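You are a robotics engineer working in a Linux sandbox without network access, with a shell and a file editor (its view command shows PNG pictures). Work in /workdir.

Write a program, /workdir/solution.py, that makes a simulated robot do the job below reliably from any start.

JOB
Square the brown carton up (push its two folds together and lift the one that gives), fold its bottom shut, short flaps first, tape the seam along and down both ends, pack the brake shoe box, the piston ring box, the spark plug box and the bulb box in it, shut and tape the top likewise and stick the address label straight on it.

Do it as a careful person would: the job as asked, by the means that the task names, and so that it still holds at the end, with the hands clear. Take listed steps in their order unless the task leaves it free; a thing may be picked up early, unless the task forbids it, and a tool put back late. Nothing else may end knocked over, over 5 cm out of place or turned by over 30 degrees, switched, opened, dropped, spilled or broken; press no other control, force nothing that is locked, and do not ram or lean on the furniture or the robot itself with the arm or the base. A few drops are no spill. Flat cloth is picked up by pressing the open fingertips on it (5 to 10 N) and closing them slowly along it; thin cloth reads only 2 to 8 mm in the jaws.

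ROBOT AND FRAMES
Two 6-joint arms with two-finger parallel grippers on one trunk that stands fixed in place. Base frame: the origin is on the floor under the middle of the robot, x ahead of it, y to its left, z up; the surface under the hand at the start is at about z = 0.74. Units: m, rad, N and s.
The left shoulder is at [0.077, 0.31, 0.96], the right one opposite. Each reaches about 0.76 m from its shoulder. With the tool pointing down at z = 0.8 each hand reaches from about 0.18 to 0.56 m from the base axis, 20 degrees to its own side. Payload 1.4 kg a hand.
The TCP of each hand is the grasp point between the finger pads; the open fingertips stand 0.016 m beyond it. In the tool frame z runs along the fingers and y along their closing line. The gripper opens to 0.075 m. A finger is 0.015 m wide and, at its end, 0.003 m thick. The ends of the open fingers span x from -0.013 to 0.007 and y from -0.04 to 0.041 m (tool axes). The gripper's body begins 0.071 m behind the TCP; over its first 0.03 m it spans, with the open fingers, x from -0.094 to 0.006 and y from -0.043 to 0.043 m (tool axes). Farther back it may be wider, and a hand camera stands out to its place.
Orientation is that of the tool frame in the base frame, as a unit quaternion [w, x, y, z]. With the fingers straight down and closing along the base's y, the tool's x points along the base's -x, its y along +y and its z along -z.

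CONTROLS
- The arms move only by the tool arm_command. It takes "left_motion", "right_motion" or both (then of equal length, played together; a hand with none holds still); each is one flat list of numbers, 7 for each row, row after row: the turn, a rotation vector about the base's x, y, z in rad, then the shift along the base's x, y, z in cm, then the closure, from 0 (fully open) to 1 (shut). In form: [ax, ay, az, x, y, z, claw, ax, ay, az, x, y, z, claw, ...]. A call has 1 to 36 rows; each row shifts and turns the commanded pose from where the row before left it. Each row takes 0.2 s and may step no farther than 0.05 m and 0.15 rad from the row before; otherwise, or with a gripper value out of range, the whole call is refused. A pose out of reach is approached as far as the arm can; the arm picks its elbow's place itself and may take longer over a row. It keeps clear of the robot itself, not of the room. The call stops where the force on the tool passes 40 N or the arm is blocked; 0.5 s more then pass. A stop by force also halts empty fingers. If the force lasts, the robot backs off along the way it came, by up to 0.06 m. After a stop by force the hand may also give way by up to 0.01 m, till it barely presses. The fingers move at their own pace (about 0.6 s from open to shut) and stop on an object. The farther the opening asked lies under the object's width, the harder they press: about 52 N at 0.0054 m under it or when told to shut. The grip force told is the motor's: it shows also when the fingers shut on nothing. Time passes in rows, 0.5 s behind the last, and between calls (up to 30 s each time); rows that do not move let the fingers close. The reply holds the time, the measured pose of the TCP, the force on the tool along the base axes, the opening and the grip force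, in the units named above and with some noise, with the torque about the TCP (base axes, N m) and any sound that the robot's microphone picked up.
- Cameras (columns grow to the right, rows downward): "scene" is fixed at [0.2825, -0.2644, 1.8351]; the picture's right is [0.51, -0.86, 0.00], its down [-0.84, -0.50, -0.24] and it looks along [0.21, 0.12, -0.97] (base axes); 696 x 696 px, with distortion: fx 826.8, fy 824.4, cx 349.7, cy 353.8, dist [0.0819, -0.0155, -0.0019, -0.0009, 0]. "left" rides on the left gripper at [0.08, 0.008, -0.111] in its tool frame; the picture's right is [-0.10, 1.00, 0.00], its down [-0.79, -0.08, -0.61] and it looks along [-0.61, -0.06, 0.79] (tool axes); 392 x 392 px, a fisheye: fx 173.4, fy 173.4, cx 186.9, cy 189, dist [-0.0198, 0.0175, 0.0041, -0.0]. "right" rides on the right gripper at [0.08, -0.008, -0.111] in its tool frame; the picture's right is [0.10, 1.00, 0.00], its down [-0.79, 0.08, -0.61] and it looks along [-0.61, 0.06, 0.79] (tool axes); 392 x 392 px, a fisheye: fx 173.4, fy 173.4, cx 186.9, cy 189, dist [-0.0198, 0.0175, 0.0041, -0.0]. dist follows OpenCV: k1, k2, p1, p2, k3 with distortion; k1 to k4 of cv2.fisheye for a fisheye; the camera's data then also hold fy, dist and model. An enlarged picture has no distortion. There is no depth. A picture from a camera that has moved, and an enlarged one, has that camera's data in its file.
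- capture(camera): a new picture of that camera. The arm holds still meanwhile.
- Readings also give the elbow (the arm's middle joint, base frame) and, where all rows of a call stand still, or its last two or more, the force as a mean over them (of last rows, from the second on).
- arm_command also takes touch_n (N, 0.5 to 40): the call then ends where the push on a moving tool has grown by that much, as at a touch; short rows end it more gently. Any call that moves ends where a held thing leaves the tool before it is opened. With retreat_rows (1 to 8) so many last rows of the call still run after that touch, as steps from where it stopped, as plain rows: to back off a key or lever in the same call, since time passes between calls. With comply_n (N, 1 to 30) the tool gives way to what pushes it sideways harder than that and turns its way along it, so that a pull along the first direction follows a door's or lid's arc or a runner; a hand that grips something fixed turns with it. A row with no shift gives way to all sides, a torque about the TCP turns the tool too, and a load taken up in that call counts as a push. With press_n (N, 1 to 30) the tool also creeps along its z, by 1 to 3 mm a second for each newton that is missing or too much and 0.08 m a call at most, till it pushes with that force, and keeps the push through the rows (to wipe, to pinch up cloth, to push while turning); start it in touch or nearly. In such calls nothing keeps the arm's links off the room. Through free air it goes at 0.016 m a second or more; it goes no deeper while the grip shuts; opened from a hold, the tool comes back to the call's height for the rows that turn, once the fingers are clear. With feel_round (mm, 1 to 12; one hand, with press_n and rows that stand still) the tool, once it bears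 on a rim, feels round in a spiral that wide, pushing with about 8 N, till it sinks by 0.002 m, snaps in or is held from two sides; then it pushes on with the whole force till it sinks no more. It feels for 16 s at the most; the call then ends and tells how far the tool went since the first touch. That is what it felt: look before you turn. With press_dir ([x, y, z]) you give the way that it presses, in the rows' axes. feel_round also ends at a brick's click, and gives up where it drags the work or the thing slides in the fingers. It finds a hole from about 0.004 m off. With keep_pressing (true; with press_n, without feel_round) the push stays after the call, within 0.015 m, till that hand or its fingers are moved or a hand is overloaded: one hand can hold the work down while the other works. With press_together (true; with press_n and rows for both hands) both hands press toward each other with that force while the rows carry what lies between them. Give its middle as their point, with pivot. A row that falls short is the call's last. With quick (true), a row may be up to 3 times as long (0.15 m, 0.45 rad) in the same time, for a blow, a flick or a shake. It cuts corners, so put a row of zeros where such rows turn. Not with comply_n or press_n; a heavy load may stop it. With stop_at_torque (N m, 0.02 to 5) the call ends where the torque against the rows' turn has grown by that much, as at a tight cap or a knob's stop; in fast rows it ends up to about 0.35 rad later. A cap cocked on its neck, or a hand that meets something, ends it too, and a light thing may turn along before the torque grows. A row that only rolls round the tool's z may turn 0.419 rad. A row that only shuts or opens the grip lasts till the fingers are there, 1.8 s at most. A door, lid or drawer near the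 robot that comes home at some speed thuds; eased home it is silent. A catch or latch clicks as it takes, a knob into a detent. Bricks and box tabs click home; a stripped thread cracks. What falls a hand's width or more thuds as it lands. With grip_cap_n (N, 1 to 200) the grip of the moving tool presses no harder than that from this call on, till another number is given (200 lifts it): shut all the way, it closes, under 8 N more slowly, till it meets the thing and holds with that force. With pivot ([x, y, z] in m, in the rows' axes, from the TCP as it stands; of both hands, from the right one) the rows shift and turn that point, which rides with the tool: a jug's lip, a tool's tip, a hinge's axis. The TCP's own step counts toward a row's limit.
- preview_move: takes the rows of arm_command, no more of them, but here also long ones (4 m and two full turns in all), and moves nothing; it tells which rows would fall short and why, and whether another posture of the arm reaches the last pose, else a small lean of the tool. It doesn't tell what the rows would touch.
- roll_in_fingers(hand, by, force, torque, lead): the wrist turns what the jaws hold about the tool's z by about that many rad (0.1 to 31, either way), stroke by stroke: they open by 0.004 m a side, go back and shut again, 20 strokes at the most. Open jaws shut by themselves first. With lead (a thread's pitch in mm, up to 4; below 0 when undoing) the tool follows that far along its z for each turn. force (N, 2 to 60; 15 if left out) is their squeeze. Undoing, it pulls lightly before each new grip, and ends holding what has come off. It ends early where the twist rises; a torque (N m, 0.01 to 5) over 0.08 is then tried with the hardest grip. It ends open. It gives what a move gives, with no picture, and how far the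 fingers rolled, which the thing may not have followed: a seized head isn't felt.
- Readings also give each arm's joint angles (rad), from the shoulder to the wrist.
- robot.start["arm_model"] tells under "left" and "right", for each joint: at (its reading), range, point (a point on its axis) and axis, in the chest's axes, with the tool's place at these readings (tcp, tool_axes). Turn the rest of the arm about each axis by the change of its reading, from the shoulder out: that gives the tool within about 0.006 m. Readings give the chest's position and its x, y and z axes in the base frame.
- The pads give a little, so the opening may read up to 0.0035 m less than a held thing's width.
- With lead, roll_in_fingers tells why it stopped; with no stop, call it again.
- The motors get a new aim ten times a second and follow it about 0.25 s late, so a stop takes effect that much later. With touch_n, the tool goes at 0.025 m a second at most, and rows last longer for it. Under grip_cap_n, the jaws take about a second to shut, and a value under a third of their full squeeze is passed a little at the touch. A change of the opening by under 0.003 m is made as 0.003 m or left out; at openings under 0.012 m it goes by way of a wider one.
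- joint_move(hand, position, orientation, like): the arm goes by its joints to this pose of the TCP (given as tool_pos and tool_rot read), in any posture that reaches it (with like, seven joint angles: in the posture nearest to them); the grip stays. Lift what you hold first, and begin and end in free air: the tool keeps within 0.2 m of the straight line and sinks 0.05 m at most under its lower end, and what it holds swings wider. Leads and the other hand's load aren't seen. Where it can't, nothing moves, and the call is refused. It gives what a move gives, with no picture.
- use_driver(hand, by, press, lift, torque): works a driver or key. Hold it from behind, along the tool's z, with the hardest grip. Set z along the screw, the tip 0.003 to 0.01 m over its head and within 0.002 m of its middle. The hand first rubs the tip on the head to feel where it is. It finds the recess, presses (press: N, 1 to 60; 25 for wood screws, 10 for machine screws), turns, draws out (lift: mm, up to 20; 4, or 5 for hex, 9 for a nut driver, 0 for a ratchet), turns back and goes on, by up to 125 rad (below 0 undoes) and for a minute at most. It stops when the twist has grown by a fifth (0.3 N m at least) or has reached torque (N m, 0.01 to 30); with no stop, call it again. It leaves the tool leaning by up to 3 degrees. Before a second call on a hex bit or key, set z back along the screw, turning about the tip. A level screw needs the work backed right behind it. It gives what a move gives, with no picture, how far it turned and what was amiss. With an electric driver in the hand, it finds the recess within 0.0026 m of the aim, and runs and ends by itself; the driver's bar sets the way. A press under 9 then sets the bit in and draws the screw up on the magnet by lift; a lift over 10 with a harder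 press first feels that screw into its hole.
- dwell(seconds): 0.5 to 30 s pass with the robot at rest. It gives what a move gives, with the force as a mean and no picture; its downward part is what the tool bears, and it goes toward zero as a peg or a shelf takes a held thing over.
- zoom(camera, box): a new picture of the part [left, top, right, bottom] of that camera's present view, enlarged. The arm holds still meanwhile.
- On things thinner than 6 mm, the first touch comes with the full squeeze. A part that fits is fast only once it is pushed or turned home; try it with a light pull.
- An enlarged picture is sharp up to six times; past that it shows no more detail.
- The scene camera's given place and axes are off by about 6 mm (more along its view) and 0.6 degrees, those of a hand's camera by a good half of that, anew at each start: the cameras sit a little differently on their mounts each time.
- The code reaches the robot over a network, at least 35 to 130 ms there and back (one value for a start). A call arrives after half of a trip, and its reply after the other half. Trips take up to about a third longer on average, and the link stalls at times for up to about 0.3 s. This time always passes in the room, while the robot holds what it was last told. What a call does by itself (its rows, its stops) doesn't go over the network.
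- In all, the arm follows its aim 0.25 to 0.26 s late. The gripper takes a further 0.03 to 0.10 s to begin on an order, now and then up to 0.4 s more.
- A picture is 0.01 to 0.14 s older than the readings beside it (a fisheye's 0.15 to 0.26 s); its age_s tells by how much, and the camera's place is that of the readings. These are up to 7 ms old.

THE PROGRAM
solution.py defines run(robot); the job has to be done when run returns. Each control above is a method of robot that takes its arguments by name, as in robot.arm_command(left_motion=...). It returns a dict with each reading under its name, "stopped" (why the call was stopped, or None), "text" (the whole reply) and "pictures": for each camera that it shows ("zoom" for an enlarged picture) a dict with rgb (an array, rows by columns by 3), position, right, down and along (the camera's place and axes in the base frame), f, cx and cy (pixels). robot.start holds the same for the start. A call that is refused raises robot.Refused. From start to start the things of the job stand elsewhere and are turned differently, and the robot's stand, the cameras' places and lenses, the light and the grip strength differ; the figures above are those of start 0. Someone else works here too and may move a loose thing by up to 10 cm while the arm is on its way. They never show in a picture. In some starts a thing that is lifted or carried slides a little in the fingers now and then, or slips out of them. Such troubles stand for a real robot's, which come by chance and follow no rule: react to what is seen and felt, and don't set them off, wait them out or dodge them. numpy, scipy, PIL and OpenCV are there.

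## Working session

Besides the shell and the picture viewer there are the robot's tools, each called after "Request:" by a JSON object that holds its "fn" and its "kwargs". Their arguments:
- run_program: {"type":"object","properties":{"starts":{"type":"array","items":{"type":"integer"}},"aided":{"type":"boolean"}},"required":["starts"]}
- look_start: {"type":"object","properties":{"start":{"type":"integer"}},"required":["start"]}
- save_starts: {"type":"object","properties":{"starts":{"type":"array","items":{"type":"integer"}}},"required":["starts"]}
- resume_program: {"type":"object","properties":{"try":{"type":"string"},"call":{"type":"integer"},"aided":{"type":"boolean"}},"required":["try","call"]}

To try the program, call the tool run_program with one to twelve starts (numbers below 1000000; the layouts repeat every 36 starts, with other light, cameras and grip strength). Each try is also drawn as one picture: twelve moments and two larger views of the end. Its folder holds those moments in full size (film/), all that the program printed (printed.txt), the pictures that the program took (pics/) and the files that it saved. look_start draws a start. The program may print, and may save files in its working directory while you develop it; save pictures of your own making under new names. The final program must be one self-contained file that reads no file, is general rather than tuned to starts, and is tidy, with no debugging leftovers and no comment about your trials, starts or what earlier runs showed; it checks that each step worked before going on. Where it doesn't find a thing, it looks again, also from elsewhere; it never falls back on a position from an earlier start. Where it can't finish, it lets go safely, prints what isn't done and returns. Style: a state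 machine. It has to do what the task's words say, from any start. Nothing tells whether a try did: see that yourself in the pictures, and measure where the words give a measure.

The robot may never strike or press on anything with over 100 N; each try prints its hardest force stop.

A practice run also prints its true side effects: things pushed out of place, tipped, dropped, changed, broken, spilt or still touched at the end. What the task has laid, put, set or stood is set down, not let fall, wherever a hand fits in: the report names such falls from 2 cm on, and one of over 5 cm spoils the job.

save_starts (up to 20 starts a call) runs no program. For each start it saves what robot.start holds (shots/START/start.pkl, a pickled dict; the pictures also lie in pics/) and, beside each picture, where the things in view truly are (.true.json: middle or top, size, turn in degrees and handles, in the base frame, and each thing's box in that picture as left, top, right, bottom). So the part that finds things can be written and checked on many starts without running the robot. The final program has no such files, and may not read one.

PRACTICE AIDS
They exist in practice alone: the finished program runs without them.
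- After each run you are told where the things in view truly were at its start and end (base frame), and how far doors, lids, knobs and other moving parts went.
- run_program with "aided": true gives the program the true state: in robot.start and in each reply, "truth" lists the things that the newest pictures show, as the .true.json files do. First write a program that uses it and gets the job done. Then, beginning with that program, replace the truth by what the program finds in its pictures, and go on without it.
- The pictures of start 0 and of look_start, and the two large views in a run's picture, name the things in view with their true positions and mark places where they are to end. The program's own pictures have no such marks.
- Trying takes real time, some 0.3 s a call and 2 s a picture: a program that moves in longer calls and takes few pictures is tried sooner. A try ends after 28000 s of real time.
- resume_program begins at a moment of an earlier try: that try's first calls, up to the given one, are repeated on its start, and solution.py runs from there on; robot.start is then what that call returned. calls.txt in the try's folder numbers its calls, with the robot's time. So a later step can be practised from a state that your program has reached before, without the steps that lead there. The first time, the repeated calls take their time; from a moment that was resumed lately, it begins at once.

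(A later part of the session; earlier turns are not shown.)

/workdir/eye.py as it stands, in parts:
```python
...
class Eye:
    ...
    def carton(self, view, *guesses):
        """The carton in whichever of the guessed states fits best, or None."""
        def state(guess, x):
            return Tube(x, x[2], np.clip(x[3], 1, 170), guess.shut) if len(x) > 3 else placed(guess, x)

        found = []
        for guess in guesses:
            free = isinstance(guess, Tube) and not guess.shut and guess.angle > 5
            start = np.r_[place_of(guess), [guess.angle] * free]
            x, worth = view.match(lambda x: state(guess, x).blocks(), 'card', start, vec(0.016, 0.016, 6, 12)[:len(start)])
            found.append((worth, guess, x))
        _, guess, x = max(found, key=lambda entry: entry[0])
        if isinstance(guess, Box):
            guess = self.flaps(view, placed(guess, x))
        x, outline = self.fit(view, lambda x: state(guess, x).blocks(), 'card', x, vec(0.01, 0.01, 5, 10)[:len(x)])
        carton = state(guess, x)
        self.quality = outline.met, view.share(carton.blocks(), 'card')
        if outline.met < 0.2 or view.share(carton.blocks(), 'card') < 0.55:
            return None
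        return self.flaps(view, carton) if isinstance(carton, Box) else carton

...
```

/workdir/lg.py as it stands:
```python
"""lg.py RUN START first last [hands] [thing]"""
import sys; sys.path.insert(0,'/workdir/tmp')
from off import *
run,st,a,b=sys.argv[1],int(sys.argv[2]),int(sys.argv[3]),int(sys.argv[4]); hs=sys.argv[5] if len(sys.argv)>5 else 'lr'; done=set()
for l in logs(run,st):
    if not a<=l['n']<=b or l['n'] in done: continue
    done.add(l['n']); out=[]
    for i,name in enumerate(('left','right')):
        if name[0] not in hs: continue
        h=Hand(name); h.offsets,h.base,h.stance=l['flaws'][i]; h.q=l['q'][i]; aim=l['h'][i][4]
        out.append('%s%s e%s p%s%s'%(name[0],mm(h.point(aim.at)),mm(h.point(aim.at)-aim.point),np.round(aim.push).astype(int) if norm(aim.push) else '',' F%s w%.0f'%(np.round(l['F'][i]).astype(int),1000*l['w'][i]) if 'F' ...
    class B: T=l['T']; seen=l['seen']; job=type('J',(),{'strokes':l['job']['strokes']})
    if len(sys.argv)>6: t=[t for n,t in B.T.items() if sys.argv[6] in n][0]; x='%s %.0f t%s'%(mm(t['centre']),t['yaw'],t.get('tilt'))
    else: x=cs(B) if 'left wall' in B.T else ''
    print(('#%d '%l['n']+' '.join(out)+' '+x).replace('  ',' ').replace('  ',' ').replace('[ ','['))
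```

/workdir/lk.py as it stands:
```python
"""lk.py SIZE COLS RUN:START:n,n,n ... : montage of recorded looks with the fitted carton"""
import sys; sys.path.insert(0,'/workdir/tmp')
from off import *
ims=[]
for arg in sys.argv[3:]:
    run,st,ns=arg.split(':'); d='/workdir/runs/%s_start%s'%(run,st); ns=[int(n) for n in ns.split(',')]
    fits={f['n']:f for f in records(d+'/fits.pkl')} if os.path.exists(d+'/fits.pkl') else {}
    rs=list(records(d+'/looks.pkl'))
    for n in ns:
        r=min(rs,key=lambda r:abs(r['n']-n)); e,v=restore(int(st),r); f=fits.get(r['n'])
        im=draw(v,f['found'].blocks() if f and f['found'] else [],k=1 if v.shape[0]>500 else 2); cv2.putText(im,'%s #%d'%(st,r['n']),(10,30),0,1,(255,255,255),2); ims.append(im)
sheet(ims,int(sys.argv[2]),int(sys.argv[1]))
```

```bash
cd /workdir && sed -i 's/\[guess.angle\] \* free\]/[guess.angle] * int(free)]/' eye.py && cat vis.py | sed -n 55,226p; python3 lk.py 450 3 098:3:204 098:12:166 098:30:142; python3 lg.py 098 3 192 203
```

```text
            flat = d[..., :2] / aside * angle * np.polyval([*self.dist[3::-1], 1], angle ** 2)
        else:
            k1, k2, p1, p2, k3 = self.dist
            flat = d[..., :2] / np.maximum(d[..., 2:], 0.02)
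            r2 = np.minimum((flat ** 2).sum(-1, keepdims=True), 1)
            flat = flat * (np.polyval([k3, k2, k1, 1], r2) + 2 * flat @ [[p2], [p1]]) + r2 * (p2, p1)
        return self.centre + self.focal * flat

    def scale(self, points):
        """Pixels to a metre at these points."""
        return self.focal[0] / np.linalg.norm(points - self.position, axis=-1)


class View:
    """A picture with its lens, its colours told apart, and the parts in which the robot hides the room."""

    def __init__(self, rgb, lens):
        self.lens = lens
        rgb = cv2.GaussianBlur(rgb.astype(np.float32), (0, 0), 0.7) + 3
        self.rgb = rgb * np.exp(-self.table_tint(rgb)).astype(np.float32)
        red, green, blue = np.log(self.rgb).transpose(2, 0, 1)
        self.hue = np.degrees(np.arctan2(blue - green, red - green))
        self.strength = np.hypot(red - green, blue - green)
        self.shape, self.masks = green.shape, {}
        self.hidden = (self.rgb.max(2) < 12).astype(np.uint8)

    def table_tint(self, rgb):
        """The camera's colour cast, told from the table."""
        pixels = self.lens.project(np.array(list(product(np.arange(0.3, 0.66, 0.01), np.arange(-0.6, 0.3, 0.01), [TABLE]))))
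        logs = np.log(np.column_stack([sample(plane, pixels, 0, 1) for plane in rgb.transpose(2, 0, 1)]))
        tints = (logs - logs[:, 1:2] - TABLE_TINT)[logs[:, 1] > 3.5]
        tint = ZERO
        for reach in (0.15, 0.1, 0.07, 0.05):
            near = np.linalg.norm(tints - tint, axis=1) < reach
            tint = np.median(tints[near], axis=0) if near.sum() > 30 else tint
        return tint

    def mask(self, colour):
        if colour not in self.masks:
            hue, spread, least, most = HUES[colour]
            mask = (abs(wrap(self.hue - hue)) <= spread) & (self.strength >= least) & (self.strength < most)
            bright = 1.5 * np.median(self.rgb[..., 1][self.mask('table') > 0]) if colour == 'white' else 22
            self.masks[colour] = (mask & (self.rgb.max(2) > bright)).astype(np.float32)
        return self.masks[colour]

    def shade(self, colour):
        """How much of a colour each pixel holds; unlike the mask it mixes evenly across an edge."""
        if colour == 'white':
            return self.rgb.min(2)
        hue = HUES[colour][0]
        return self.rgb @ np.float32((cos(hue), -cos(hue) - sin(hue), sin(hue)))

    def paint(self, image, points, value=1, lens=None):
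        """Fills the convex hull of some points of the room."""
        pixels = np.clip((lens or self.lens).project(points), -2000, 2000)
        cv2.fillConvexPoly(image, cv2.convexHull(np.int32(16 * pixels)), value, shift=4)

    def cover(self, blocks, lens=None):
        image = np.zeros(self.shape, np.uint8)
        for block in blocks:
            ends = corners(block)[RIDGES]
            self.paint(image, np.linspace(ends[:, 0], ends[:, 1], 5 if self.lens.fisheye else 2).reshape(-1, 3), 1, lens)
        return image

    def evidence(self, colour):
        """For each pixel, how much it speaks for a thing of this colour being there."""
        return (1.3 * self.mask(colour) - 0.3 - 0.7 * self.mask('table')) * (1 - self.hidden)

    def map(self, image, height, low, high):
        """An image as it would lie at a height, between two corners of the table."""
        grid = np.meshgrid(*(np.arange(a, b, CELL) for a, b in zip(low, high)), [height], indexing='ij')
        return sample(image, self.lens.project(np.stack(grid, -1)[:, :, 0]))

    def patches(self, colour, height, low, high):
        """The patches of a colour as flat blocks with x the long way, the largest first."""
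        cells = np.uint8(self.map(self.mask(colour) * (1 - self.hidden), height, low, high) > 0.5)
        cells = cv2.morphologyEx(cells, cv2.MORPH_CLOSE, np.ones((3, 3), np.uint8))
        cells = cv2.morphologyEx(cells, cv2.MORPH_OPEN, np.ones((3, 3), np.uint8))
        rims = cv2.findContours(cells, cv2.RETR_EXTERNAL, cv2.CHAIN_APPROX_SIMPLE)[0]
        patches = []
        for rim in sorted(rims, key=cv2.contourArea, reverse=True):
            centre, size, yaw = cv2.minAreaRect(rim[..., ::-1].copy())
            patches.append(Block(vec(*(low + CELL * vec(*centre)), height), CELL * vec(max(size) + 1, min(size) + 1, 0),
                                 rot(Z, wrap(yaw + 90 * (size[1] > size[0]), 180))))
        return patches

    def match(self, model, colour, start, steps, rounds=4):
        """Climbs to the numbers for which the model's blocks cover the most of a colour and the least of others."""
        evidence = self.evidence(colour)

        def worth(x):
            cover = self.cover(model(x))
            return cv2.mean(evidence, cover)[0] * cv2.countNonZero(cover)

        x, best = np.array(start, float), worth(start)
        for scale in 0.5 ** np.arange(rounds):
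            before = -np.inf
            while best > before:
                before = best
                for step in scale * np.vstack([np.diag(steps), -np.diag(steps)]):
                    value = worth(x + step)
                    if value > best + 1:
                        x, best = x + step, value
        return x, best

    def share(self, blocks, colour):
        """How much of what can be seen of the blocks has a colour."""
        seen = self.cover(blocks) & ~self.hidden
        return cv2.mean(self.mask(colour), seen)[0] if cv2.countNonZero(seen) > 20 else 0.0


class Outline:
    """Points on the outline of a thing in a view, and where the picture shows that outline to be."""

    def __init__(self, view, lens, blocks, colour, before, reach):
        owners, places, ways = [], [], []
        for index, block in enumerate(blocks):
            facing = (lens.position - block.centre) @ block.R
            for i, j in RIDGES:
                middle, way = (CORNERS[i] + CORNERS[j]) / 2 * block.size, (CORNERS[i] - CORNERS[j]) * block.size
                seen = ((facing - middle) * np.sign(middle + 1e-9 * (CORNERS[i] + CORNERS[j])) > 0).sum()
                count = int(min(norm(way) * lens.scale(block.centre) / 4, 6 + norm(way) / 0.012))
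                if count and seen == 1:
                    places += list(middle + np.linspace(-0.5, 0.5, 2 * count + 1)[1::2, None] * way)
                    owners, ways = owners + [index] * count, ways + [unit(block.R @ way)] * count
        self.owners, self.places = np.array(owners, int), np.reshape(places, (-1, 3))
        points = self.points(blocks)
        pixels = lens.project(points)
        along = lens.project(points + 0.001 * np.reshape(ways, (-1, 3))) - pixels
        normals = along[:, ::-1] * (1, -1) / (np.linalg.norm(along, axis=1, keepdims=True) + 1e-9)
        cover = view.cover(blocks, lens)
        ahead, behind = (sample(cover, pixels + side * 2 * normals, 0) for side in (1, -1))
        normals[ahead > 0] *= -1
        steps = np.arange(-reach - 2.5, reach + 3, 0.5)
        lines = pixels[:, None] + steps[:, None] * normals[:, None]
        blind = sample(view.hidden | view.cover(before, lens), lines, 0, 1)
        shade, mask = sample(view.shade(colour), lines), sample(view.mask(colour), lines)
        falls = np.maximum(shade[:, 3:-5] - shade[:, 5:-3], 0)
        likely = mask[:, :-8] * (1 - 0.9 * mask[:, 8:]) * (1 - (blind[:, :-8] | blind[:, 8:]))
        low, peak, high = falls[:, :-2], falls[:, 1:-1], falls[:, 2:]
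        worth = peak * likely[:, 1:-1] * (peak >= np.maximum(low, high))
        best = np.arange(len(worth)), np.argmax(worth * np.exp(-(steps[5:-5] / reach) ** 2 / 2), axis=1)
        offsets = steps[5:-5][best[1]] + (0.25 * (high - low) / (2 * peak - low - high + 1e-6))[best]
        wanted = (ahead != behind) & (blind[:, len(steps) // 2] == 0)
        found = wanted & (worth[best] > 0.3 * peak[best]) & (peak[best] > 3)
        self.offsets = offsets[found]
        self.met = (abs(self.offsets) < 2).sum() / (wanted.sum() + 3)     # the share of it that is where it should be
        self.owners, self.places, self.normals = self.owners[found], self.places[found], normals[found]
        self.pixels = pixels[found] + self.offsets[:, None] * self.normals

    def points(self, blocks):
        centres, axes = np.array([block.centre for block in blocks]), np.array([block.R for block in blocks])
        return centres[self.owners] + np.einsum('nij,nj->ni', axes[self.owners], self.places)

    def errors(self, lens, blocks):
        return ((lens.project(self.points(blocks)) - self.pixels) * self.normals).sum(1)


def adjust(scene, start, spread, reaches, outlines=None):
    """Finds the numbers for which the outlines fit. For any numbers, scene gives a list of sightings:
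    the view, its lens, a thing's blocks, its colour, and the blocks that hide it."""
    x, given = np.array(start, float), outlines
    for reach in reaches:
        outlines = given or [Outline(*sighting, reach) for sighting in scene(x)]

        def errors(trial):
            pixels = np.concatenate([outline.errors(*sighting[1:3]) for outline, sighting in zip(outlines, scene(trial))])
            soft = 0.25 * reach + 0.3
            return np.r_[soft * np.sign(pixels) * np.sqrt(np.log1p((pixels / soft) ** 2)), 2 * (trial - start) / spread]

        x = least_squares(errors, x, x_scale=spread, max_nfev=8, xtol=1e-3, ftol=1e-3).x
    return x, outlines
#192 l[370 -34 739] e[-3 -2 -1] p[1 -21 -5] F[-2 15 7] w0 r[391 -423 807] e[-2 14 2] p[-1 24 -4] F[0 -16 2] w0 C [391 -225 780] y3 p90 th25 
#193 l[369 -33 738] e[-5 0 -2] p[0 -11 -4] F[-1 10 6] w0 r[390 -409 840] e[-1 12 3] p[-1 12 -3] F[0 -10 2] w0 C [391 -216 796] y3 p90 th38 
#194 l[367 -29 736] e[-6 3 -4] p[0 -7 -3] F[0 7 5] w0 r[387 -347 892] e[-2 16 1] p[0 7 -3] F[0 -5 0] w0 C [390 -182 821] y2 p90 th65 
#195 l[414 -86 742] e[-6 -10 2] p[0 -7 -3] F[-3 3 2] w0 r[410 -374 889] e[-10 33 -2] p[0 7 -3] F[1 -2 4] w0 C [417 -223 829] y-0 p90 th78 
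#196 l[414 -85 739] e[-6 -9 -1] p[0 -7 -3] F[-1 4 1] w0 r[415 -249 891] e[-5 4 -3] p[0 3 -3] F[0 -3 2] w0 C [420 -156 827] y-0 p89 r3 th119 
#197 l[425 86 836] e[5 2 -4] p F[0 0 -3] w0 r[418 -245 890] e[-2 7 -4] p[0 3 -3] F[-1 -2 3] w0 C [423 -100 828] y-0 p90 th82 
#198 l[420 87 836] e[0 3 -4] p F[0 0 -3] w0 r[416 -186 830] e[-4 -6 -3] p[0 0 -2] F[0 -2 2] w0 C [418 -57 824] y-5 p90 th109 lt=3
#199 l[421 87 838] e[1 3 -2] p F[2 -1 -2] w0 r[416 -186 829] e[-4 -6 -3] p[0 0 -2] F[0 -1 4] w0 C [417 -57 824] y-4 p90 th109 lt=3
#200 l[421 87 838] e[1 3 -2] p F[2 0 -3] w0 r[418 -338 908] e[-2 0 1] p F[-4 2 -2] w0 C [412 -137 808] y-4 p90 th48 
#201 l[421 87 838] e[1 3 -2] p F[2 0 -2] w0 r[424 -391 992] e[4 -2 5] p F[-5 1 -3] w0 C [412 -137 808] y-4 p90 th48 
#202 l[224 497 1004] e[4 -3 4] p F[2 0 2] w0 r[417 -389 990] e[-3 -1 3] p F[-6 2 -3] w0 C [412 -137 808] y-4 p90 th48 
#203 l[218 497 1002] e[-2 -3 2] p F[2 1 2] w0 r[218 -497 1006] e[-2 3 6] p F[1 -1 3] w0 C [412 -136 808] y-4 p90 th48 
```

View /workdir/tmp/a.png

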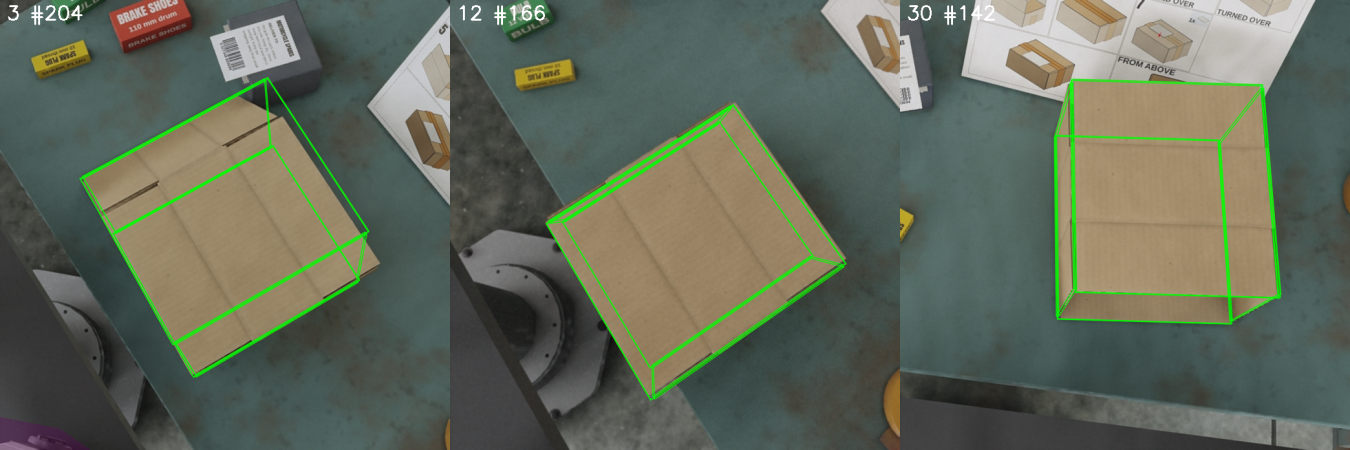

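```bash
cd /workdir && python3 lg.py 098 30 133 139 r; python3 lg.py 098 12 157 163 r
```

```text
#133 r[370 -384 901] e[-15 23 10] p[0 7 -3] F[-2 -3 12] w0 C [424 -237 825] y-6 p90 th72 
#134 r[417 -245 893] e[-3 8 -1] p[0 3 -3] F[-1 -1 2] w0 C [449 -158 819] y5 p89 th119 
#135 r[418 -244 893] e[-2 9 -1] p[0 3 -3] F[-2 0 3] w0 C [449 -155 819] y5 p90 th118 
#136 r[414 -203 862] e[-6 -23 30] p[0 0 -2] F[-5 -6 20] w0 C [447 -135 804] y6 p90 th135 
#137 r[414 -202 862] e[-6 -23 30] p[0 0 -2] F[-5 -5 19] w0 C [448 -135 804] y5 p90 th135 
#138 r[421 -341 911] e[1 -3 4] p F[-5 1 -2] w0 C [453 -190 828] y6 p90 th93 
#139 r[425 -392 994] e[5 -4 7] p F[-6 2 -2] w0 C [454 -190 828] y6 p90 th93 
#157 r[421 -388 899] e[1 19 8] p[0 7 -3] F[2 -6 13] w0 C [433 -230 826] y-1 p90 th71 
#158 r[419 -242 891] e[-1 10 -3] p[0 3 -3] F[0 -2 3] w0 C [432 -158 821] y-1 p91 th122 
#159 r[421 -241 890] e[1 11 -4] p[0 3 -3] F[0 -1 2] w0 C [432 -157 817] y-1 p90 th120 
#160 r[419 -203 862] e[-1 -24 30] p[0 0 -2] F[-4 -5 19] w0 C [432 -138 804] y-1 p90 th135 
#161 r[419 -203 862] e[-1 -24 29] p[0 0 -2] F[-3 -5 21] w0 C [432 -137 804] y-1 p90 th135 
#162 r[417 -337 912] e[-3 2 5] p F[-5 0 -1] w0 C [431 -200 829] y-1 p90 
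#163 r[423 -390 990] e[3 -2 2] p F[-5 2 -3] w0 C [431 -200 828] y-1 p90 
```

```bash
cd /workdir && wc -l arm.py plan.py vis.py eye.py job.py dev.py exp.py && cat job.py
```

```text
   453 arm.py
   337 plan.py
   226 vis.py
   317 eye.py
   728 job.py
   164 dev.py
     2 exp.py
  2227 total
from eye import *

# --------------------------------------------------------------------------
# The job
# --------------------------------------------------------------------------
CREASE_SETS = 8               # seconds for which a crease is held bent
PACKING_TILTS = (12, 20)
SIDE_STEPS = vec(0, 14, -14, 28, -28, 42, -42) / 1000
SQUEEZE_LEANS = ((18, -10), (14, -6), (28, -10), (16, 0), (22, -4))
LOOKOUTS = {'left': ((0.3, 0.33, 0.95, 0, 20), (0.36, 0.14, 1.08, -30, 30), (0.48, 0.28, 0.98, 0, 45)),
            'right': ((0.35, -0.55, 0.92, -30, 20), (0.33, -0.42, 1.06, 0, 25), (0.46, -0.6, 0.97, -30, 40),
                      (0.36, -0.16, 1.08, 30, 30))}
RESTS = ((0.22, 0.5, 50, 30), (0.13, 0.57, 75, 30), (0.06, 0.7, 90, 50), (-0.12, 0.66, 116, 50))
MOST_SETBACKS = 4             # in one state
WEIGHTS = {'brake shoe box': 2.5, 'piston ring box': 0.5, 'spark plug box': 0.5, 'bulb box': 0.3}


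class Job:
    """A state machine: each state is a method that does one step, checks it and names the next state."""

    def __init__(self, arms, eye):
        self.arms, self.eye = arms, eye
        self.left, self.right = self.hands = arms.hands
        self.state = 'calibrate'
        self.things = {}              # what stands on the table beside the carton, by name
        self.carton = None
        self.view = None              # the last picture of it
        self.guesses = []             # other states in which the last step may have left it
        self.held = None              # the hand, what it holds, where that was and how it is held
        self.gun_home = None
        self.packed = {}
        self.setbacks = 0             # in the present state
        self.strokes = 0              # of tape, two to a seam
        self.aside = 0.0              # how far beside the seam the roller has to be aimed

    def run(self):
        while self.state:
            try:
                if self.setbacks and self.carton:
                    self.look()
                self.state, self.setbacks = getattr(self, self.state)(), 0
            except (Trouble, self.arms.robot.Refused) as trouble:
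                print('%s: %s' % (self.state, trouble))
                self.setbacks += 1
                self.let_go()
                if self.setbacks > MOST_SETBACKS:
                    print('Not done: the step "%s" and those after it.' % self.state)
                    return

    def let_go(self):
        """Stops pressing, puts back what is held and takes the hands out of the way."""
        for _ in range(3):
            with suppress(Trouble, self.arms.robot.Refused):
                for hand in self.hands:
                    self.withdraw(hand)
                if self.held:
                    self.put_back(*self.held)
                self.park()
                return

    def withdraw(self, hand):
        holding = self.held and self.held[0] is hand and hand.width > 0.012
        if self.held and self.held[0] is hand and not holding:
            self.released(hand)
        hand.trim = 0 * hand.trim
        here = Aim(hand.point(), hand.R, hand.aim.grip if holding else min(hand.aim.grip, closure(hand.width + 0.012)))
        self.arms.go(hand, here, hold=2)
        ways = [here.by(np.outer((0.3, 0.6, 1), 0.06 * unit(way))) for way in (Z, -hand.R[:, 2], Z - hand.R[:, 2], Z + hand.side * Y)]
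        best = max(ways, key=lambda way: scores(hand, way.point - way.R @ TIP, np.array([way.R] * 3), self.obstacles(), hand.width).sum())
        self.arms.go(hand, best.but(point=best.point[-1]), speed=0.05)

    def released(self, hand):
        self.held, hand.load, hand.carried = None, (0.0, ZERO), NOTHING

    def put_back(self, hand, name, there, way):
        if name == 'gun':
            return self.lay_gun(there, way)
        aim = way.at(there.centre, way.yaw, there.centre[2] - there.size[2] / 2)
        self.arms.travel(hand, aim.by(0.06 * Z, grip=SHUT), self.obstacles())
        self.set_down(hand, name, way, aim)
        self.things[name] = there
        self.arms.shift(hand, 0.07 * Z)

    # ---- shared ----------------------------------------------------------
    def others(self, *but):
        return [block for name, block in self.things.items() if name not in but]

    def obstacles(self, *but):
        return self.others(*but) + (self.carton.blocks() if self.carton else [])

    def park(self, *hands):
        for hand in hands or self.hands:
            rests = [Aim(vec(x, y * hand.side, 1.0), tool(azimuth * hand.side, tilt), hand.aim.grip) for x, y, azimuth, tilt in RESTS]
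            rest = min(rests, key=lambda aim: self.eye.hiding(hand, aim) + 0.015 * rests.index(aim))
            if norm(hand.point() - rest.point) > 0.03:
                self.arms.travel(hand, rest, self.obstacles())

    def seek(self, name, find, view=None):
        """Looks for a thing from above; where it does not show, the hands look for it from nearer by."""
        found = find(view or self.eye.view())
        for hand in (self.right,) if name == 'tape gun' else self.hands:
            for x, y, z, azimuth, tilt in LOOKOUTS[hand.name]:
                aim = Aim(vec(x, y, z), tool(azimuth, tilt), OPEN)
                if not found and hand.gaps(hand.angles(aim), self.obstacles(), 0.075) > 0.02:
                    self.arms.travel(hand, aim, self.obstacles())
                    found = find(self.eye.view(hand))
            if not found or name != 'tape gun':
                self.park(hand)
        if not found:
            raise Trouble('the %s is nowhere to be seen' % name)
        return found

    def locate(self, names, view):
        for name in names:
            self.things[name] = self.seek(name, lambda view: self.eye.item(view, name, self.carton), view)

    def glance(self):
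        """Where the carton is, with the hands left where they are."""
        self.view = self.eye.view(around=self.carton.c * (1, 1, 0) + 0.85 * Z)
        return self.eye.carton(self.view, self.carton, *self.guesses)

    def look(self):
        """Parks the hands and looks at the carton."""
        self.park()
        self.carton = self.glance() or self.seek(
            'carton', lambda view: self.eye.carton_anywhere(view, self.carton, *self.guesses))
        self.guesses = []
        return self.carton

    def approach(self, aims_for):
        """Brings the hands to their aims beside the carton, and again if it has been moved meanwhile."""
        for _ in range(3):
            before = self.carton
            for hand, aim in zip(self.hands, aims_for(before)):
                if aim is not None:
                    self.arms.travel(hand, aim.but(push=ZERO), self.obstacles())
            now = self.glance()
            if now and norm(now.c - before.c) < 0.015 and abs(now.yaw - before.yaw) < 5:
                return before
            self.carton = now or before
            self.look()
        raise Trouble('the carton does not stay in its place')

    def spot(self, x, y):
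        """A place near this one where the carton can turn clear of the table's edge and the label."""
        def cost(xy):
            gap = min(self.things[name].distance(vec(*xy, self.things[name].centre[2])) for name in ('label', 'feeder'))
            return norm(xy - (x, y)) + 3 * max(0, 0.18 - gap)

        least = min(max(self.eye.edges[0] + 0.1, x - 0.025), x)
        return min((vec(u, v) for u in np.linspace(least, x, 4) for v in np.linspace(y - 0.05, y, 6)), key=cost)

    def work_pose(self, upright):
        x = np.clip(self.eye.edges[0] + 0.105, 0.385, 0.45)
        y = np.interp(x, (0.41, 0.45), (-0.075, -0.04) if upright else (-0.11, -0.06))
        return self.spot(x, y), 19 if upright else np.interp(x, (0.41, 0.45), (15, 18))

    # ---- items -----------------------------------------------------------
    def pick(self, hand, name, choose):
        """Takes an item with the grasp that choose gives for it."""
        for _ in range(3):
            item = self.things[name]
            grasp = choose(item)
            self.arms.travel(hand, grasp.pick.by(0.055 * Z), self.obstacles())
            self.arms.settle(hand)
            self.things[name] = self.eye.item_again(self.eye.view(hand), name, item)
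            if not self.things[name]:
                del self.things[name]
                raise Trouble('the %s is gone from its place' % name)
            shift = self.things[name].centre - item.centre
            if norm(shift) < 0.02 and abs(wrap(bearing(self.things[name].R[:, 0]) - bearing(item.R[:, 0]), 180)) < 10:
                break
        else:
            raise Trouble('the %s does not stay in its place' % name)
        self.arms.go(hand, grasp.pick.by(shift + 0.03 * Z), grasp.pick.by(shift), speed=0.06)
        self.arms.settle(hand)
        self.arms.grip(hand, SHUT, grip_cap_n=25)
        hand.trim = 0 * hand.trim
        self.check_held(hand, name, grasp.width)
        self.held = hand, name, self.things.pop(name), grasp
        hand.load, hand.carried = (WEIGHTS[name], ZERO), grasp.balls()
        self.arms.shift(hand, 0.07 * Z)
        self.check_held(hand, name, grasp.width)
        return grasp

    def check_held(self, hand, name, width):
        if abs(hand.width - width) > 0.009:
            raise Trouble('the %s is not in the %s hand' % (name, hand.name))

    def set_down(self, hand, name, grasp, aim):
        """Lowers the held item until it stands, and lets go of it."""
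        self.check_held(hand, name, grasp.width)
        self.arms.go(hand, aim.by(0.012 * Z, grip=SHUT), speed=0.08)
        self.arms.learn(hand)
        self.arms.go(hand, aim.but(grip=SHUT, push=-(2 + hand.load[0]) * Z), speed=0.03, hold=1)
        height = hand.point(ZERO)[2] - aim.point[2]
        self.released(hand)
        self.arms.go(hand, aim.by(height * Z, grip=closure(grasp.width + 0.009)), hold=3)
        hand.trim = 0 * hand.trim
        return height

    def shelf(self, hand, name, item):
        """The best grasp of an item, with a free place where the hand can put it for the left hand to take."""
        blocks, (near, left) = self.others(name), self.eye.edges
        flat = self.carton.blocks()
        if hand is self.left:
            places = [(vec(x, y, TABLE), blocks + flat) for x in np.arange(near + 0.06, 0.58, 0.025)
                      for y in np.arange(0.155, left - 0.04, 0.025)]
        else:
            places = [(self.carton.c + k * self.carton.a + 2 * CARD * Z, blocks) for k in (0.06, 0.02)]
        options = []
        for (point, near_by), swing in product(places, (0, 20, -20, 40, -40)):
            way = point - self.left.base
            there = lying(point, bearing(way) + swing, item.size, point[2])
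            rim = there.centre + (np.array(list(product((-0.5, 0, 0.5), (-0.5, 0.5), (0,)))) * item.size) @ there.R.T
            gap = min(block.distance(rim).min() for block in near_by)
            if gap > 0.015 and rim[:, 0].min() > near + 0.01 and rim[:, 1].max() < left - 0.01:
                options.append((abs(norm(way[:2]) - 0.36) + abs(swing) / 400 + 3 * max(0, 0.045 - gap)
                                - 0.4 * point[1], there))
        options = [there for _, there in sorted(options, key=lambda pair: pair[0])[:40]]
        best = (-np.inf, None, None)
        for merit, grasp in grasps(hand, item, blocks, range(0, 56, 9), (0, 12, -12), (0, -0.3))[:30]:
            if merit < best[0]:
                break
            for rank, (there, half) in enumerate(product(options, (0, 180))):
                aim = grasp.at(there.centre, bearing(there.R[:, 0]) + half, there.centre[2] - item.size[2] / 2)
                if merit - rank / 200 > best[0] and ease(hand, [aim, aim.by(0.07 * Z)], blocks) > 0.4:
                    best = merit - rank / 200, grasp, (aim, there)
        return best

    def packing_grasps(self, name, item):
        return grasps(self.left, item, self.others(name), PACKING_TILTS)

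    def shelve(self, name):
        """Moves an item to the left, or on to the flat carton first if only the right hand reaches it."""
        plans = {hand: self.shelf(hand, name, self.things[name]) for hand in self.hands
                 if hand is self.left or self.things[name].centre[1] < 0.15 and isinstance(self.carton, Tube)
                 and self.things[name].centre[2] - self.things[name].size[2] / 2 < TABLE + CARD}
        hand = max(plans, key=lambda hand: plans[hand][0] - 0.45 * (hand is self.right))
        first = self.things[name]

        def choose(item):
            if item is not first:
                plans[hand] = self.shelf(hand, name, item)
            if plans[hand][1] is None:
                raise Trouble('the %s is out of reach' % name)
            return plans[hand][1]

        self.park(hand.other)
        grasp = self.pick(hand, name, choose)
        aim, there = plans[hand][2]
        self.arms.travel(hand, aim.by(0.06 * Z, grip=SHUT), self.obstacles())
        self.set_down(hand, name, grasp, aim)
        self.things[name] = there
        self.arms.shift(hand, 0.07 * Z)

    # ---- the gun ---------------------------------------------------------
    def lift_gun(self, grip):
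        hand = self.right
        for _ in range(3):
            gun = self.things['gun']
            if ease(hand, [on_handle(gun, grip)]) < 0.15:
                return False
            self.arms.travel(hand, on_handle(gun, grip).by(0.06 * Z), self.obstacles())
            self.arms.settle(hand)
            self.things['gun'] = self.eye.gun(self.eye.view(hand)) or self.seek('tape gun', self.eye.gun)
            if norm(on_handle(self.things['gun'], grip).point - on_handle(gun, grip).point) < 0.02:
                break
        else:
            raise Trouble('the tape gun does not stay in its place')
        aim = on_handle(self.things['gun'], grip)
        self.arms.go(hand, aim.by(0.04 * Z), aim, speed=0.06)
        self.arms.settle(hand)
        self.arms.grip(hand, SHUT, grip_cap_n=200)
        hand.trim = 0 * hand.trim
        self.check_held(hand, 'tape gun', HANDLE_WIDTH)
        self.gun_home = self.gun_home or self.things['gun']
        self.held = hand, 'gun', self.things.pop('gun'), grip
        hand.load = 3.5, grip.T @ (0.03 * X - HANDLE)
        hand.carried = np.array([[*(grip.T @ (centre - HANDLE)), radius] for centre, radius in GUN_BALLS])
        self.arms.shift(hand, 0.06 * Z)
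        self.check_held(hand, 'tape gun', HANDLE_WIDTH)
        return True

    def lay_gun(self, gun, grip):
        hand, aim = self.right, on_handle(gun, grip).but(grip=SHUT)
        self.arms.travel(hand, aim.by(0.05 * Z), self.obstacles())
        self.arms.settle(hand)
        self.arms.go(hand, aim, speed=0.04)
        self.released(hand)
        self.arms.go(hand, aim, hold=1)
        self.arms.grip(hand, closure(0.06))
        hand.trim = 0 * hand.trim
        self.things['gun'] = gun
        self.arms.shift(hand, 0.07 * Z)
< truncated lines 305-428 >
...)), speed=0.06)
        arms.go(self.left, left_end.by(0.01 * goal.a + 0.005 * Z, push=ZERO), left_end.by(0.16 * goal.a + 0.1 * Z, push=ZERO))
        arms.go(self.right, wall(130, -2 * Z), wall(148, -2 * Z), speed=0.06)
        arms.wait(CREASE_SETS)
        arms.go(self.right, *(wall(angle, ZERO) for angle in (130, 115, 100, 85)), speed=0.05)
        arms.shift(self.right, 0.08 * Z - 0.05 * goal.a)
        self.carton, self.guesses = Tube(goal.c + 0.03 * goal.a, 0, 90), []
        if abs(self.look().angle - 90) > 10:
            raise Trouble('the carton does not stay square')
        return 'stand'

    def roll(self, tube, box, far_end):
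        """Stands a lying carton up by its near upper flap."""
        arms, hand = self.arms, self.left
        way = max(((40, 0.03), (40, 0), (30, 0), (45, 0.05)),
                  key=lambda way: min(ease(hand, roll_up(tube, box, far_end, *way)), 0.9) - way[1])

        def before(tube):
            return roll_up(tube, box, far_end, *way)[0].by(-0.07 * tube.f, grip=closure(0.04))

        tube = self.approach(lambda tube: (before(tube), None))
        aims = roll_up(tube, box, far_end, *way)
        arms.go(hand, aims[0].but(grip=closure(0.04)), speed=0.08)
        arms.grip(hand, SHUT, grip_cap_n=200)
        if not 0.001 < hand.width < 0.007:
            raise Trouble('the flap is not in the hand')
        self.guesses = [box]
        arms.go(hand, *aims[1:], speed=0.08, rate=25)
        self.carton, self.guesses = box, [tube]
        arms.grip(hand, closure(0.03))
        arms.shift(hand, 0.02 * Z - 0.05 * hand.aim.R[:, 2])
        if not isinstance(self.look(), Box):
            raise Trouble('the carton has fallen back')

    def stand(self):
        if isinstance(self.carton, Tube):
            if abs(self.carton.angle - 90) > 12:
                return 'square'
            self.roll(self.carton, Box(*self.work_pose(False), UPSIDE_DOWN), WALL / 2 + FLAP)
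        return 'short_flaps'

    def short_flaps(self):
        """Both hands fold the short flaps in at once, so that their pushes cancel."""
        arms = self.arms

        def both(box, angle, off=0.0, up=0.0):
            return [fold_short(box, hand.name, angle).by(off * hand.side * box.a + up * Z) for hand in self.hands]

        first = min(self.carton.angle['left'], self.carton.angle['right'], 60)
        box = self.approach(lambda box: both(box, first, 0.03, 0.04))
        arms.move(*(aim.but(push=ZERO) for aim in both(box, first, 0.015)))
        arms.learn(*self.hands)
        arms.move(*(aim.but(push=ZERO) for aim in both(box, first)), speed=0.04)
        for angle in (15, 30, 50, 70, 90, 108) + ((122,) if not self.packed else ()):
            if angle > first:
                arms.move(*both(box, angle), speed=0.05)
                arms.learn(*self.hands)
        arms.wait(CREASE_SETS)
        for hand in self.hands:
            hand.trim = 0 * hand.trim
        arms.move(*([fold_short(box, hand.name, angle).by(up * Z, push=ZERO) for angle, up in ((95, 0), (70, 0.015), (60, 0.07))]
                    for hand in self.hands), speed=0.08)
        box.angle.update(left=70, right=70)
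        box = self.look()
        if min(box.angle['left'], box.angle['right']) < 45:
            raise Trouble('a short flap has sprung back')
        return 'long_flaps'

    def long_flaps(self):
        """The right hand keeps the short flaps down till the near flap covers them, then that flap till the far one is down."""
        arms, left, right = self.arms, self.left, self.right

        def before(box):
            aim = pinch_near(box, box.angle['near'])
            return aim.by(-0.06 * aim.R[:, 2], grip=closure(0.04))

        box = self.approach(lambda box: (before(box), bar(box).by(0.07 * Z)))
        arms.go(left, pinch_near(box, box.angle['near']).but(grip=closure(0.04)), speed=0.08)
        arms.grip(left, SHUT, grip_cap_n=200)
        if not 0.001 < left.width < 0.007:
            raise Trouble('the near flap is not in the hand')
        arms.go(right, bar(box).but(push=-2 * Z), speed=0.04)

        def rolled(angle):
            return pinch_near(box, angle).but(push=-3 * Z, twist=0.6 * spring('near', angle) * box.a)

        arms.go(left, *(rolled(angle) for angle in (15, 35, 55) if angle > box.angle['near'] or angle == 55), rate=25)
        arms.go(right, right.aim.by(0.08 * Z, push=ZERO))
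        arms.go(left, rolled(72), rate=25)
        box.angle.update(near=72, left=90, right=90)
        arms.travel(right, shove_near(box, 72).by(0.04 * Z, push=ZERO), self.obstacles())
        arms.go(right, shove_near(box, 72), speed=0.04)
        arms.go(left, left.aim.by(0.004 * Z, push=ZERO, twist=ZERO, grip=closure(0.016)), hold=2)
        arms.shift(left, -0.07 * left.aim.R[:, 2])
        arms.go(right, shove_near(box, 90).but(push=-18 * Z), speed=0.04)
        if right.point()[2] > box.rim + 0.016:
            raise Trouble('the near flap does not go down')
        box.angle.update(near=90)
        first = min(box.angle['far'], 45)
        beyond = hook_far(box, first).by(0.035 * box.f, push=ZERO)
        arms.travel(left, beyond.by(0.05 * Z), self.obstacles(), beyond)
        for angle in (15, 30, 45, 60, 75):
            if angle > first:
                arms.go(left, hook_far(box, angle), speed=0.05)
                arms.learn(left)
        left.trim = 0 * left.trim
        arms.go(left, hold_seam(box), speed=0.04)
        arms.go(right, right.aim.by(0.05 * Z, push=ZERO))
        box.angle.update(far=90)
        if left.point()[2] > box.rim + 0.016:
            raise Trouble('the long flaps do not go down')
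        self.park(right)
        return 'tape'

    def roll_along(self, path, push):
        """Presses the roller on and rolls it; tells how often the tape ripped, and how early the roller touched."""
        arms, hand, hold = self.arms, self.right, self.left.aim
        away, first = -unit(push), path[0]
        arms.go(hand, first.by(0.035 * away), first.by(0.022 * away), speed=0.08)
        arms.learn(hand)
        before = arms.rips
        arms.go(hand, first.by(-0.02 * away), speed=0.04)
        early = (hand.point(first.at) - first.point) @ away
        for aim in path:
            arms.move(hold.but(push=hold.push - push * (0.55, 0.55, 0)), aim.by(early * away, push=push), speed=0.04)
            if arms.rips == before and norm(aim.point - first.point) > 0.06:
                break
        arms.move(hold, [hand.aim.but(push=ZERO), hand.aim.by(0.035 * away, push=ZERO)], speed=0.08)
        print('  rips',arms.rips-before,'early %.3f'%early,gs(arms) if 'red tape gun' in arms.T else '')
        self.check_held(hand, 'tape gun', HANDLE_WIDTH)
        return arms.rips - before, early

    def lay_tape(self, path, push, enough):
        """Tape comes off the roll only on the seam, so the roller tries further aside till it is heard all the way."""
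        def beside(aside):
            return [aim.by(aside * self.carton.f) for aim in path]

        for aside in self.aside + SIDE_STEPS:
            rips, early = self.roll_along(beside(aside), push)
            if rips:
                break
        else:
            raise Trouble('the tape does not take')
        self.aside = aside
        for nudged in (aside + 0.006, aside - 0.006):
            if rips < enough:
                rips, early = self.roll_along(beside(nudged), push)
                self.aside = nudged if rips >= enough else aside
        return early

    def stroke(self):
        """Tapes up the right end, and along the seam to past its middle."""
        arms, hand, box = self.arms, self.right, self.carton
        wall = -OUTSIDE[1] / 2 - ROLLER_RADIUS
        arms.travel(hand, roller(box, wall - 0.04, -0.066, -60), self.obstacles())
        wall -= self.lay_tape([roller(box, wall, height, -60).by(0.008 * box.f) for height in np.linspace(-0.066, 0, 8)],
                              7 * box.a, 3)
        arms.go(hand, roller(box, wall - 0.025, 0.045, -50), speed=0.08, rate=25)
        self.lay_tape([roller(box, wall + along, ROLLER_RADIUS, -40) for along in np.linspace(0.03, 0.165, 8)], -7 * Z, 5)
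        arms.go(hand, roller(box, 0.022, 0.064, -40), roller(box, -0.19, 0.064, -40))

    def tape(self):
        """One stroke of the gun, while the left hand holds the lid."""
        arms, left = self.arms, self.left
        if left.aim.push[2] == 0:
            hold = hold_seam(self.approach(lambda box: (hold_seam(box).by(0.03 * Z), None)))
            arms.go(left, hold.but(push=ZERO), hold, speed=0.08)
        hold = left.aim
        self.take_gun()
        self.carton = self.glance() or self.carton
        self.stroke()
        self.lay_gun(GUN_REST, TAPE_GRIP)
        arms.go(left, hold.but(push=ZERO), hold.by(0.05 * Z, push=ZERO))
        box = self.look()
        here, beyond = self.eye.taped(self.view, box)
        if not here:
            raise Trouble('the tape is not on the seam')
        self.strokes += 1
        return 'turn' if not beyond else 'gun_back' if self.packed else 'tip'

    def gun_back(self):
        for _ in range(3):
            gun = self.things['gun'] = self.seek('tape gun', self.eye.gun)
            if norm(gun.centre - self.gun_home.centre) < 0.025 and gun.R[:, 0] @ self.gun_home.R[:, 0] > cos(12):
                return 'label'
            self.carry_gun(self.gun_home)
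            self.park(self.right)
        raise Trouble('the tape gun is not back in its place')

    def turn_to(self, xy, yaw):
        """Turns and shifts the shut carton between the hands."""
        arms = self.arms
        for _ in range(6):
            turn = wrap(yaw - self.carton.yaw + 60) - 60
            if abs(turn) < 5 and norm(self.carton.c[:2] - xy) < 0.018:
                self.carton = self.carton.moved(self.carton.c, wrap(self.carton.yaw, 180))
                return
            plan = []

            def beside(aim, height):
                return aim.by(height * Z - 0.025 * unit(aim.push), push=ZERO)

            def above(box):
                plan[:] = turning(self.hands, box, xy, wrap(yaw - box.yaw + 60) - 60, self.others())
                if plan[0] < -0.1:
                    raise Trouble('the corners of the carton are out of reach')
                return beside(plan[1][0], 0.045), beside(plan[2][0], 0.045)

            self.approach(above)
            _, left, right, there = plan
            arms.move(beside(left[0], 0), beside(right[0], 0), speed=0.08)
            arms.move(left[0], right[0], speed=0.04)
            self.guesses = [there]
            arms.move(left[1:], right[1:], speed=0.07, rate=25, hold=1)
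            self.carton, self.guesses = there, [self.carton]
            arms.move(*([beside(aims[-1], 0), beside(aims[-1], 0.045)] for aims in (left, right)), speed=0.08)
            self.look()
        raise Trouble('the carton does not turn')

    def tipping_spot(self):
        x = np.clip(self.eye.edges[0] + 0.1, 0.41, 0.45)
        return self.spot(x, np.interp(x, (0.42, 0.45), (-0.11, -0.09)))

    def turn(self):
        """Brings the other end of the seam to the right."""
        xy, yaw = self.work_pose(True) if self.packed else (self.tipping_spot(), 5)
        self.turn_to(xy, 180 + yaw)
        return 'tape'

    def tip(self):
        """Tips the carton forward on to a long wall, its open end toward the robot."""
        arms = self.arms
        if isinstance(self.carton, Tube):
            return 'right_up'
        self.turn_to(self.tipping_spot(), 5)
        forward = min(0.065, 0.48 - self.carton.c[0])

        def beside(box, out, up):
            return [tipping(hand, box, forward)[0].by(out * hand.side * box.a - 0.02 * box.f + up * Z) for hand in self.hands]

        box = self.approach(lambda box: beside(box, 0.04, 0.02))
        arms.move(*beside(box, 0.02, 0))
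        arms.learn(*self.hands)
        paths = {hand: tipping(hand, box, forward) for hand in self.hands}
        arms.move(*(aims[0].by(0.012 * hand.side * box.a) for hand, aims in paths.items()), speed=0.04)
        held = [[aim.by(0.002 * hand.side * box.a, push=0.3 * Z - 5 * hand.side * box.a) for aim in aims]
                for hand, aims in paths.items()]
        arms.move(*(aims[0] for aims in held), speed=0.03)
        self.guesses = [Tube(box.c + forward * box.f, box.yaw, 90, shut=True)]
        arms.move(*(aims[1:] for aims in held), speed=0.05, rate=25)
        self.carton, self.guesses = self.guesses[0], [box]
        arms.move(*([aims[-1], aims[-1].by(0.025 * hand.side * box.a + 0.02 * Z)] for hand, aims in paths.items()), speed=0.05)
        for hand in self.hands:
            hand.trim = 0 * hand.trim
        if not isinstance(self.look(), Tube):
            raise Trouble('the carton has not tipped')
        return 'right_up'

    def right_up(self):
        if isinstance(self.carton, Tube):
            self.roll(self.carton, Box(*self.work_pose(True), UPRIGHT), OUTSIDE[2] / 2)
        return 'pack'

    def pack(self):
        """Two items side by side, and the light ones on top of them."""
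        hand, names = self.left, [name for name in ITEMS if name not in self.packed]
        if not names:
            return 'short_flaps'
        name = names[0]
        box = self.look()
        if name not in self.things and self.eye.inside(self.view, name, box):
            self.packed[name] = 0, 0, TABLE
            return 'pack'
        self.locate(names, self.eye.view())

        def choose(item):
            rated = self.packing_grasps(name, item)
            if not rated:
                raise Trouble('the %s cannot be taken as it lies' % name)
            return max(rated, key=lambda pair: pair[0] + min(0.5, room(pair[1])[0]))[1]

        def room(grasp):
            return max((ease(hand, entry(grasp, self.carton, along, 0, TABLE + 2 * CARD), self.carton.blocks()), along)
                       for along in (-0.01, -0.02, -0.03, -0.04, -0.05))

        if not self.packing_grasps(name, self.things[name]):
            self.shelve(name)
            return 'pack'
        grasp = self.pick(hand, name, choose)
        box, along = self.carton, room(grasp)[1]
        row = -0.037 if len(self.packed) % 2 == 0 else 0.037
        below = [place for place in self.packed.values() if place[0] == row]
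        along, under = below[0][1:] if below else (along, TABLE + 2 * CARD)
        over, *down, aim = entry(grasp, box, along, row, under)
        self.arms.travel(hand, over, self.obstacles(), speed=0.15)
        self.check_held(hand, name, grasp.width)
        self.arms.learn(hand)
        self.arms.go(hand, *down, speed=0.08)
        height = self.set_down(hand, name, grasp, aim)
        self.packed[name] = row, along, under + height + grasp.size[2]
        self.arms.go(hand, *(step.but(grip=hand.aim.grip) for step in down[::-1] + [over]), speed=0.1)
        return 'pack'

    def label(self):
        return None


def run(robot):
    arms = Arms(robot)
    Job(arms, Eye(arms)).run()
```

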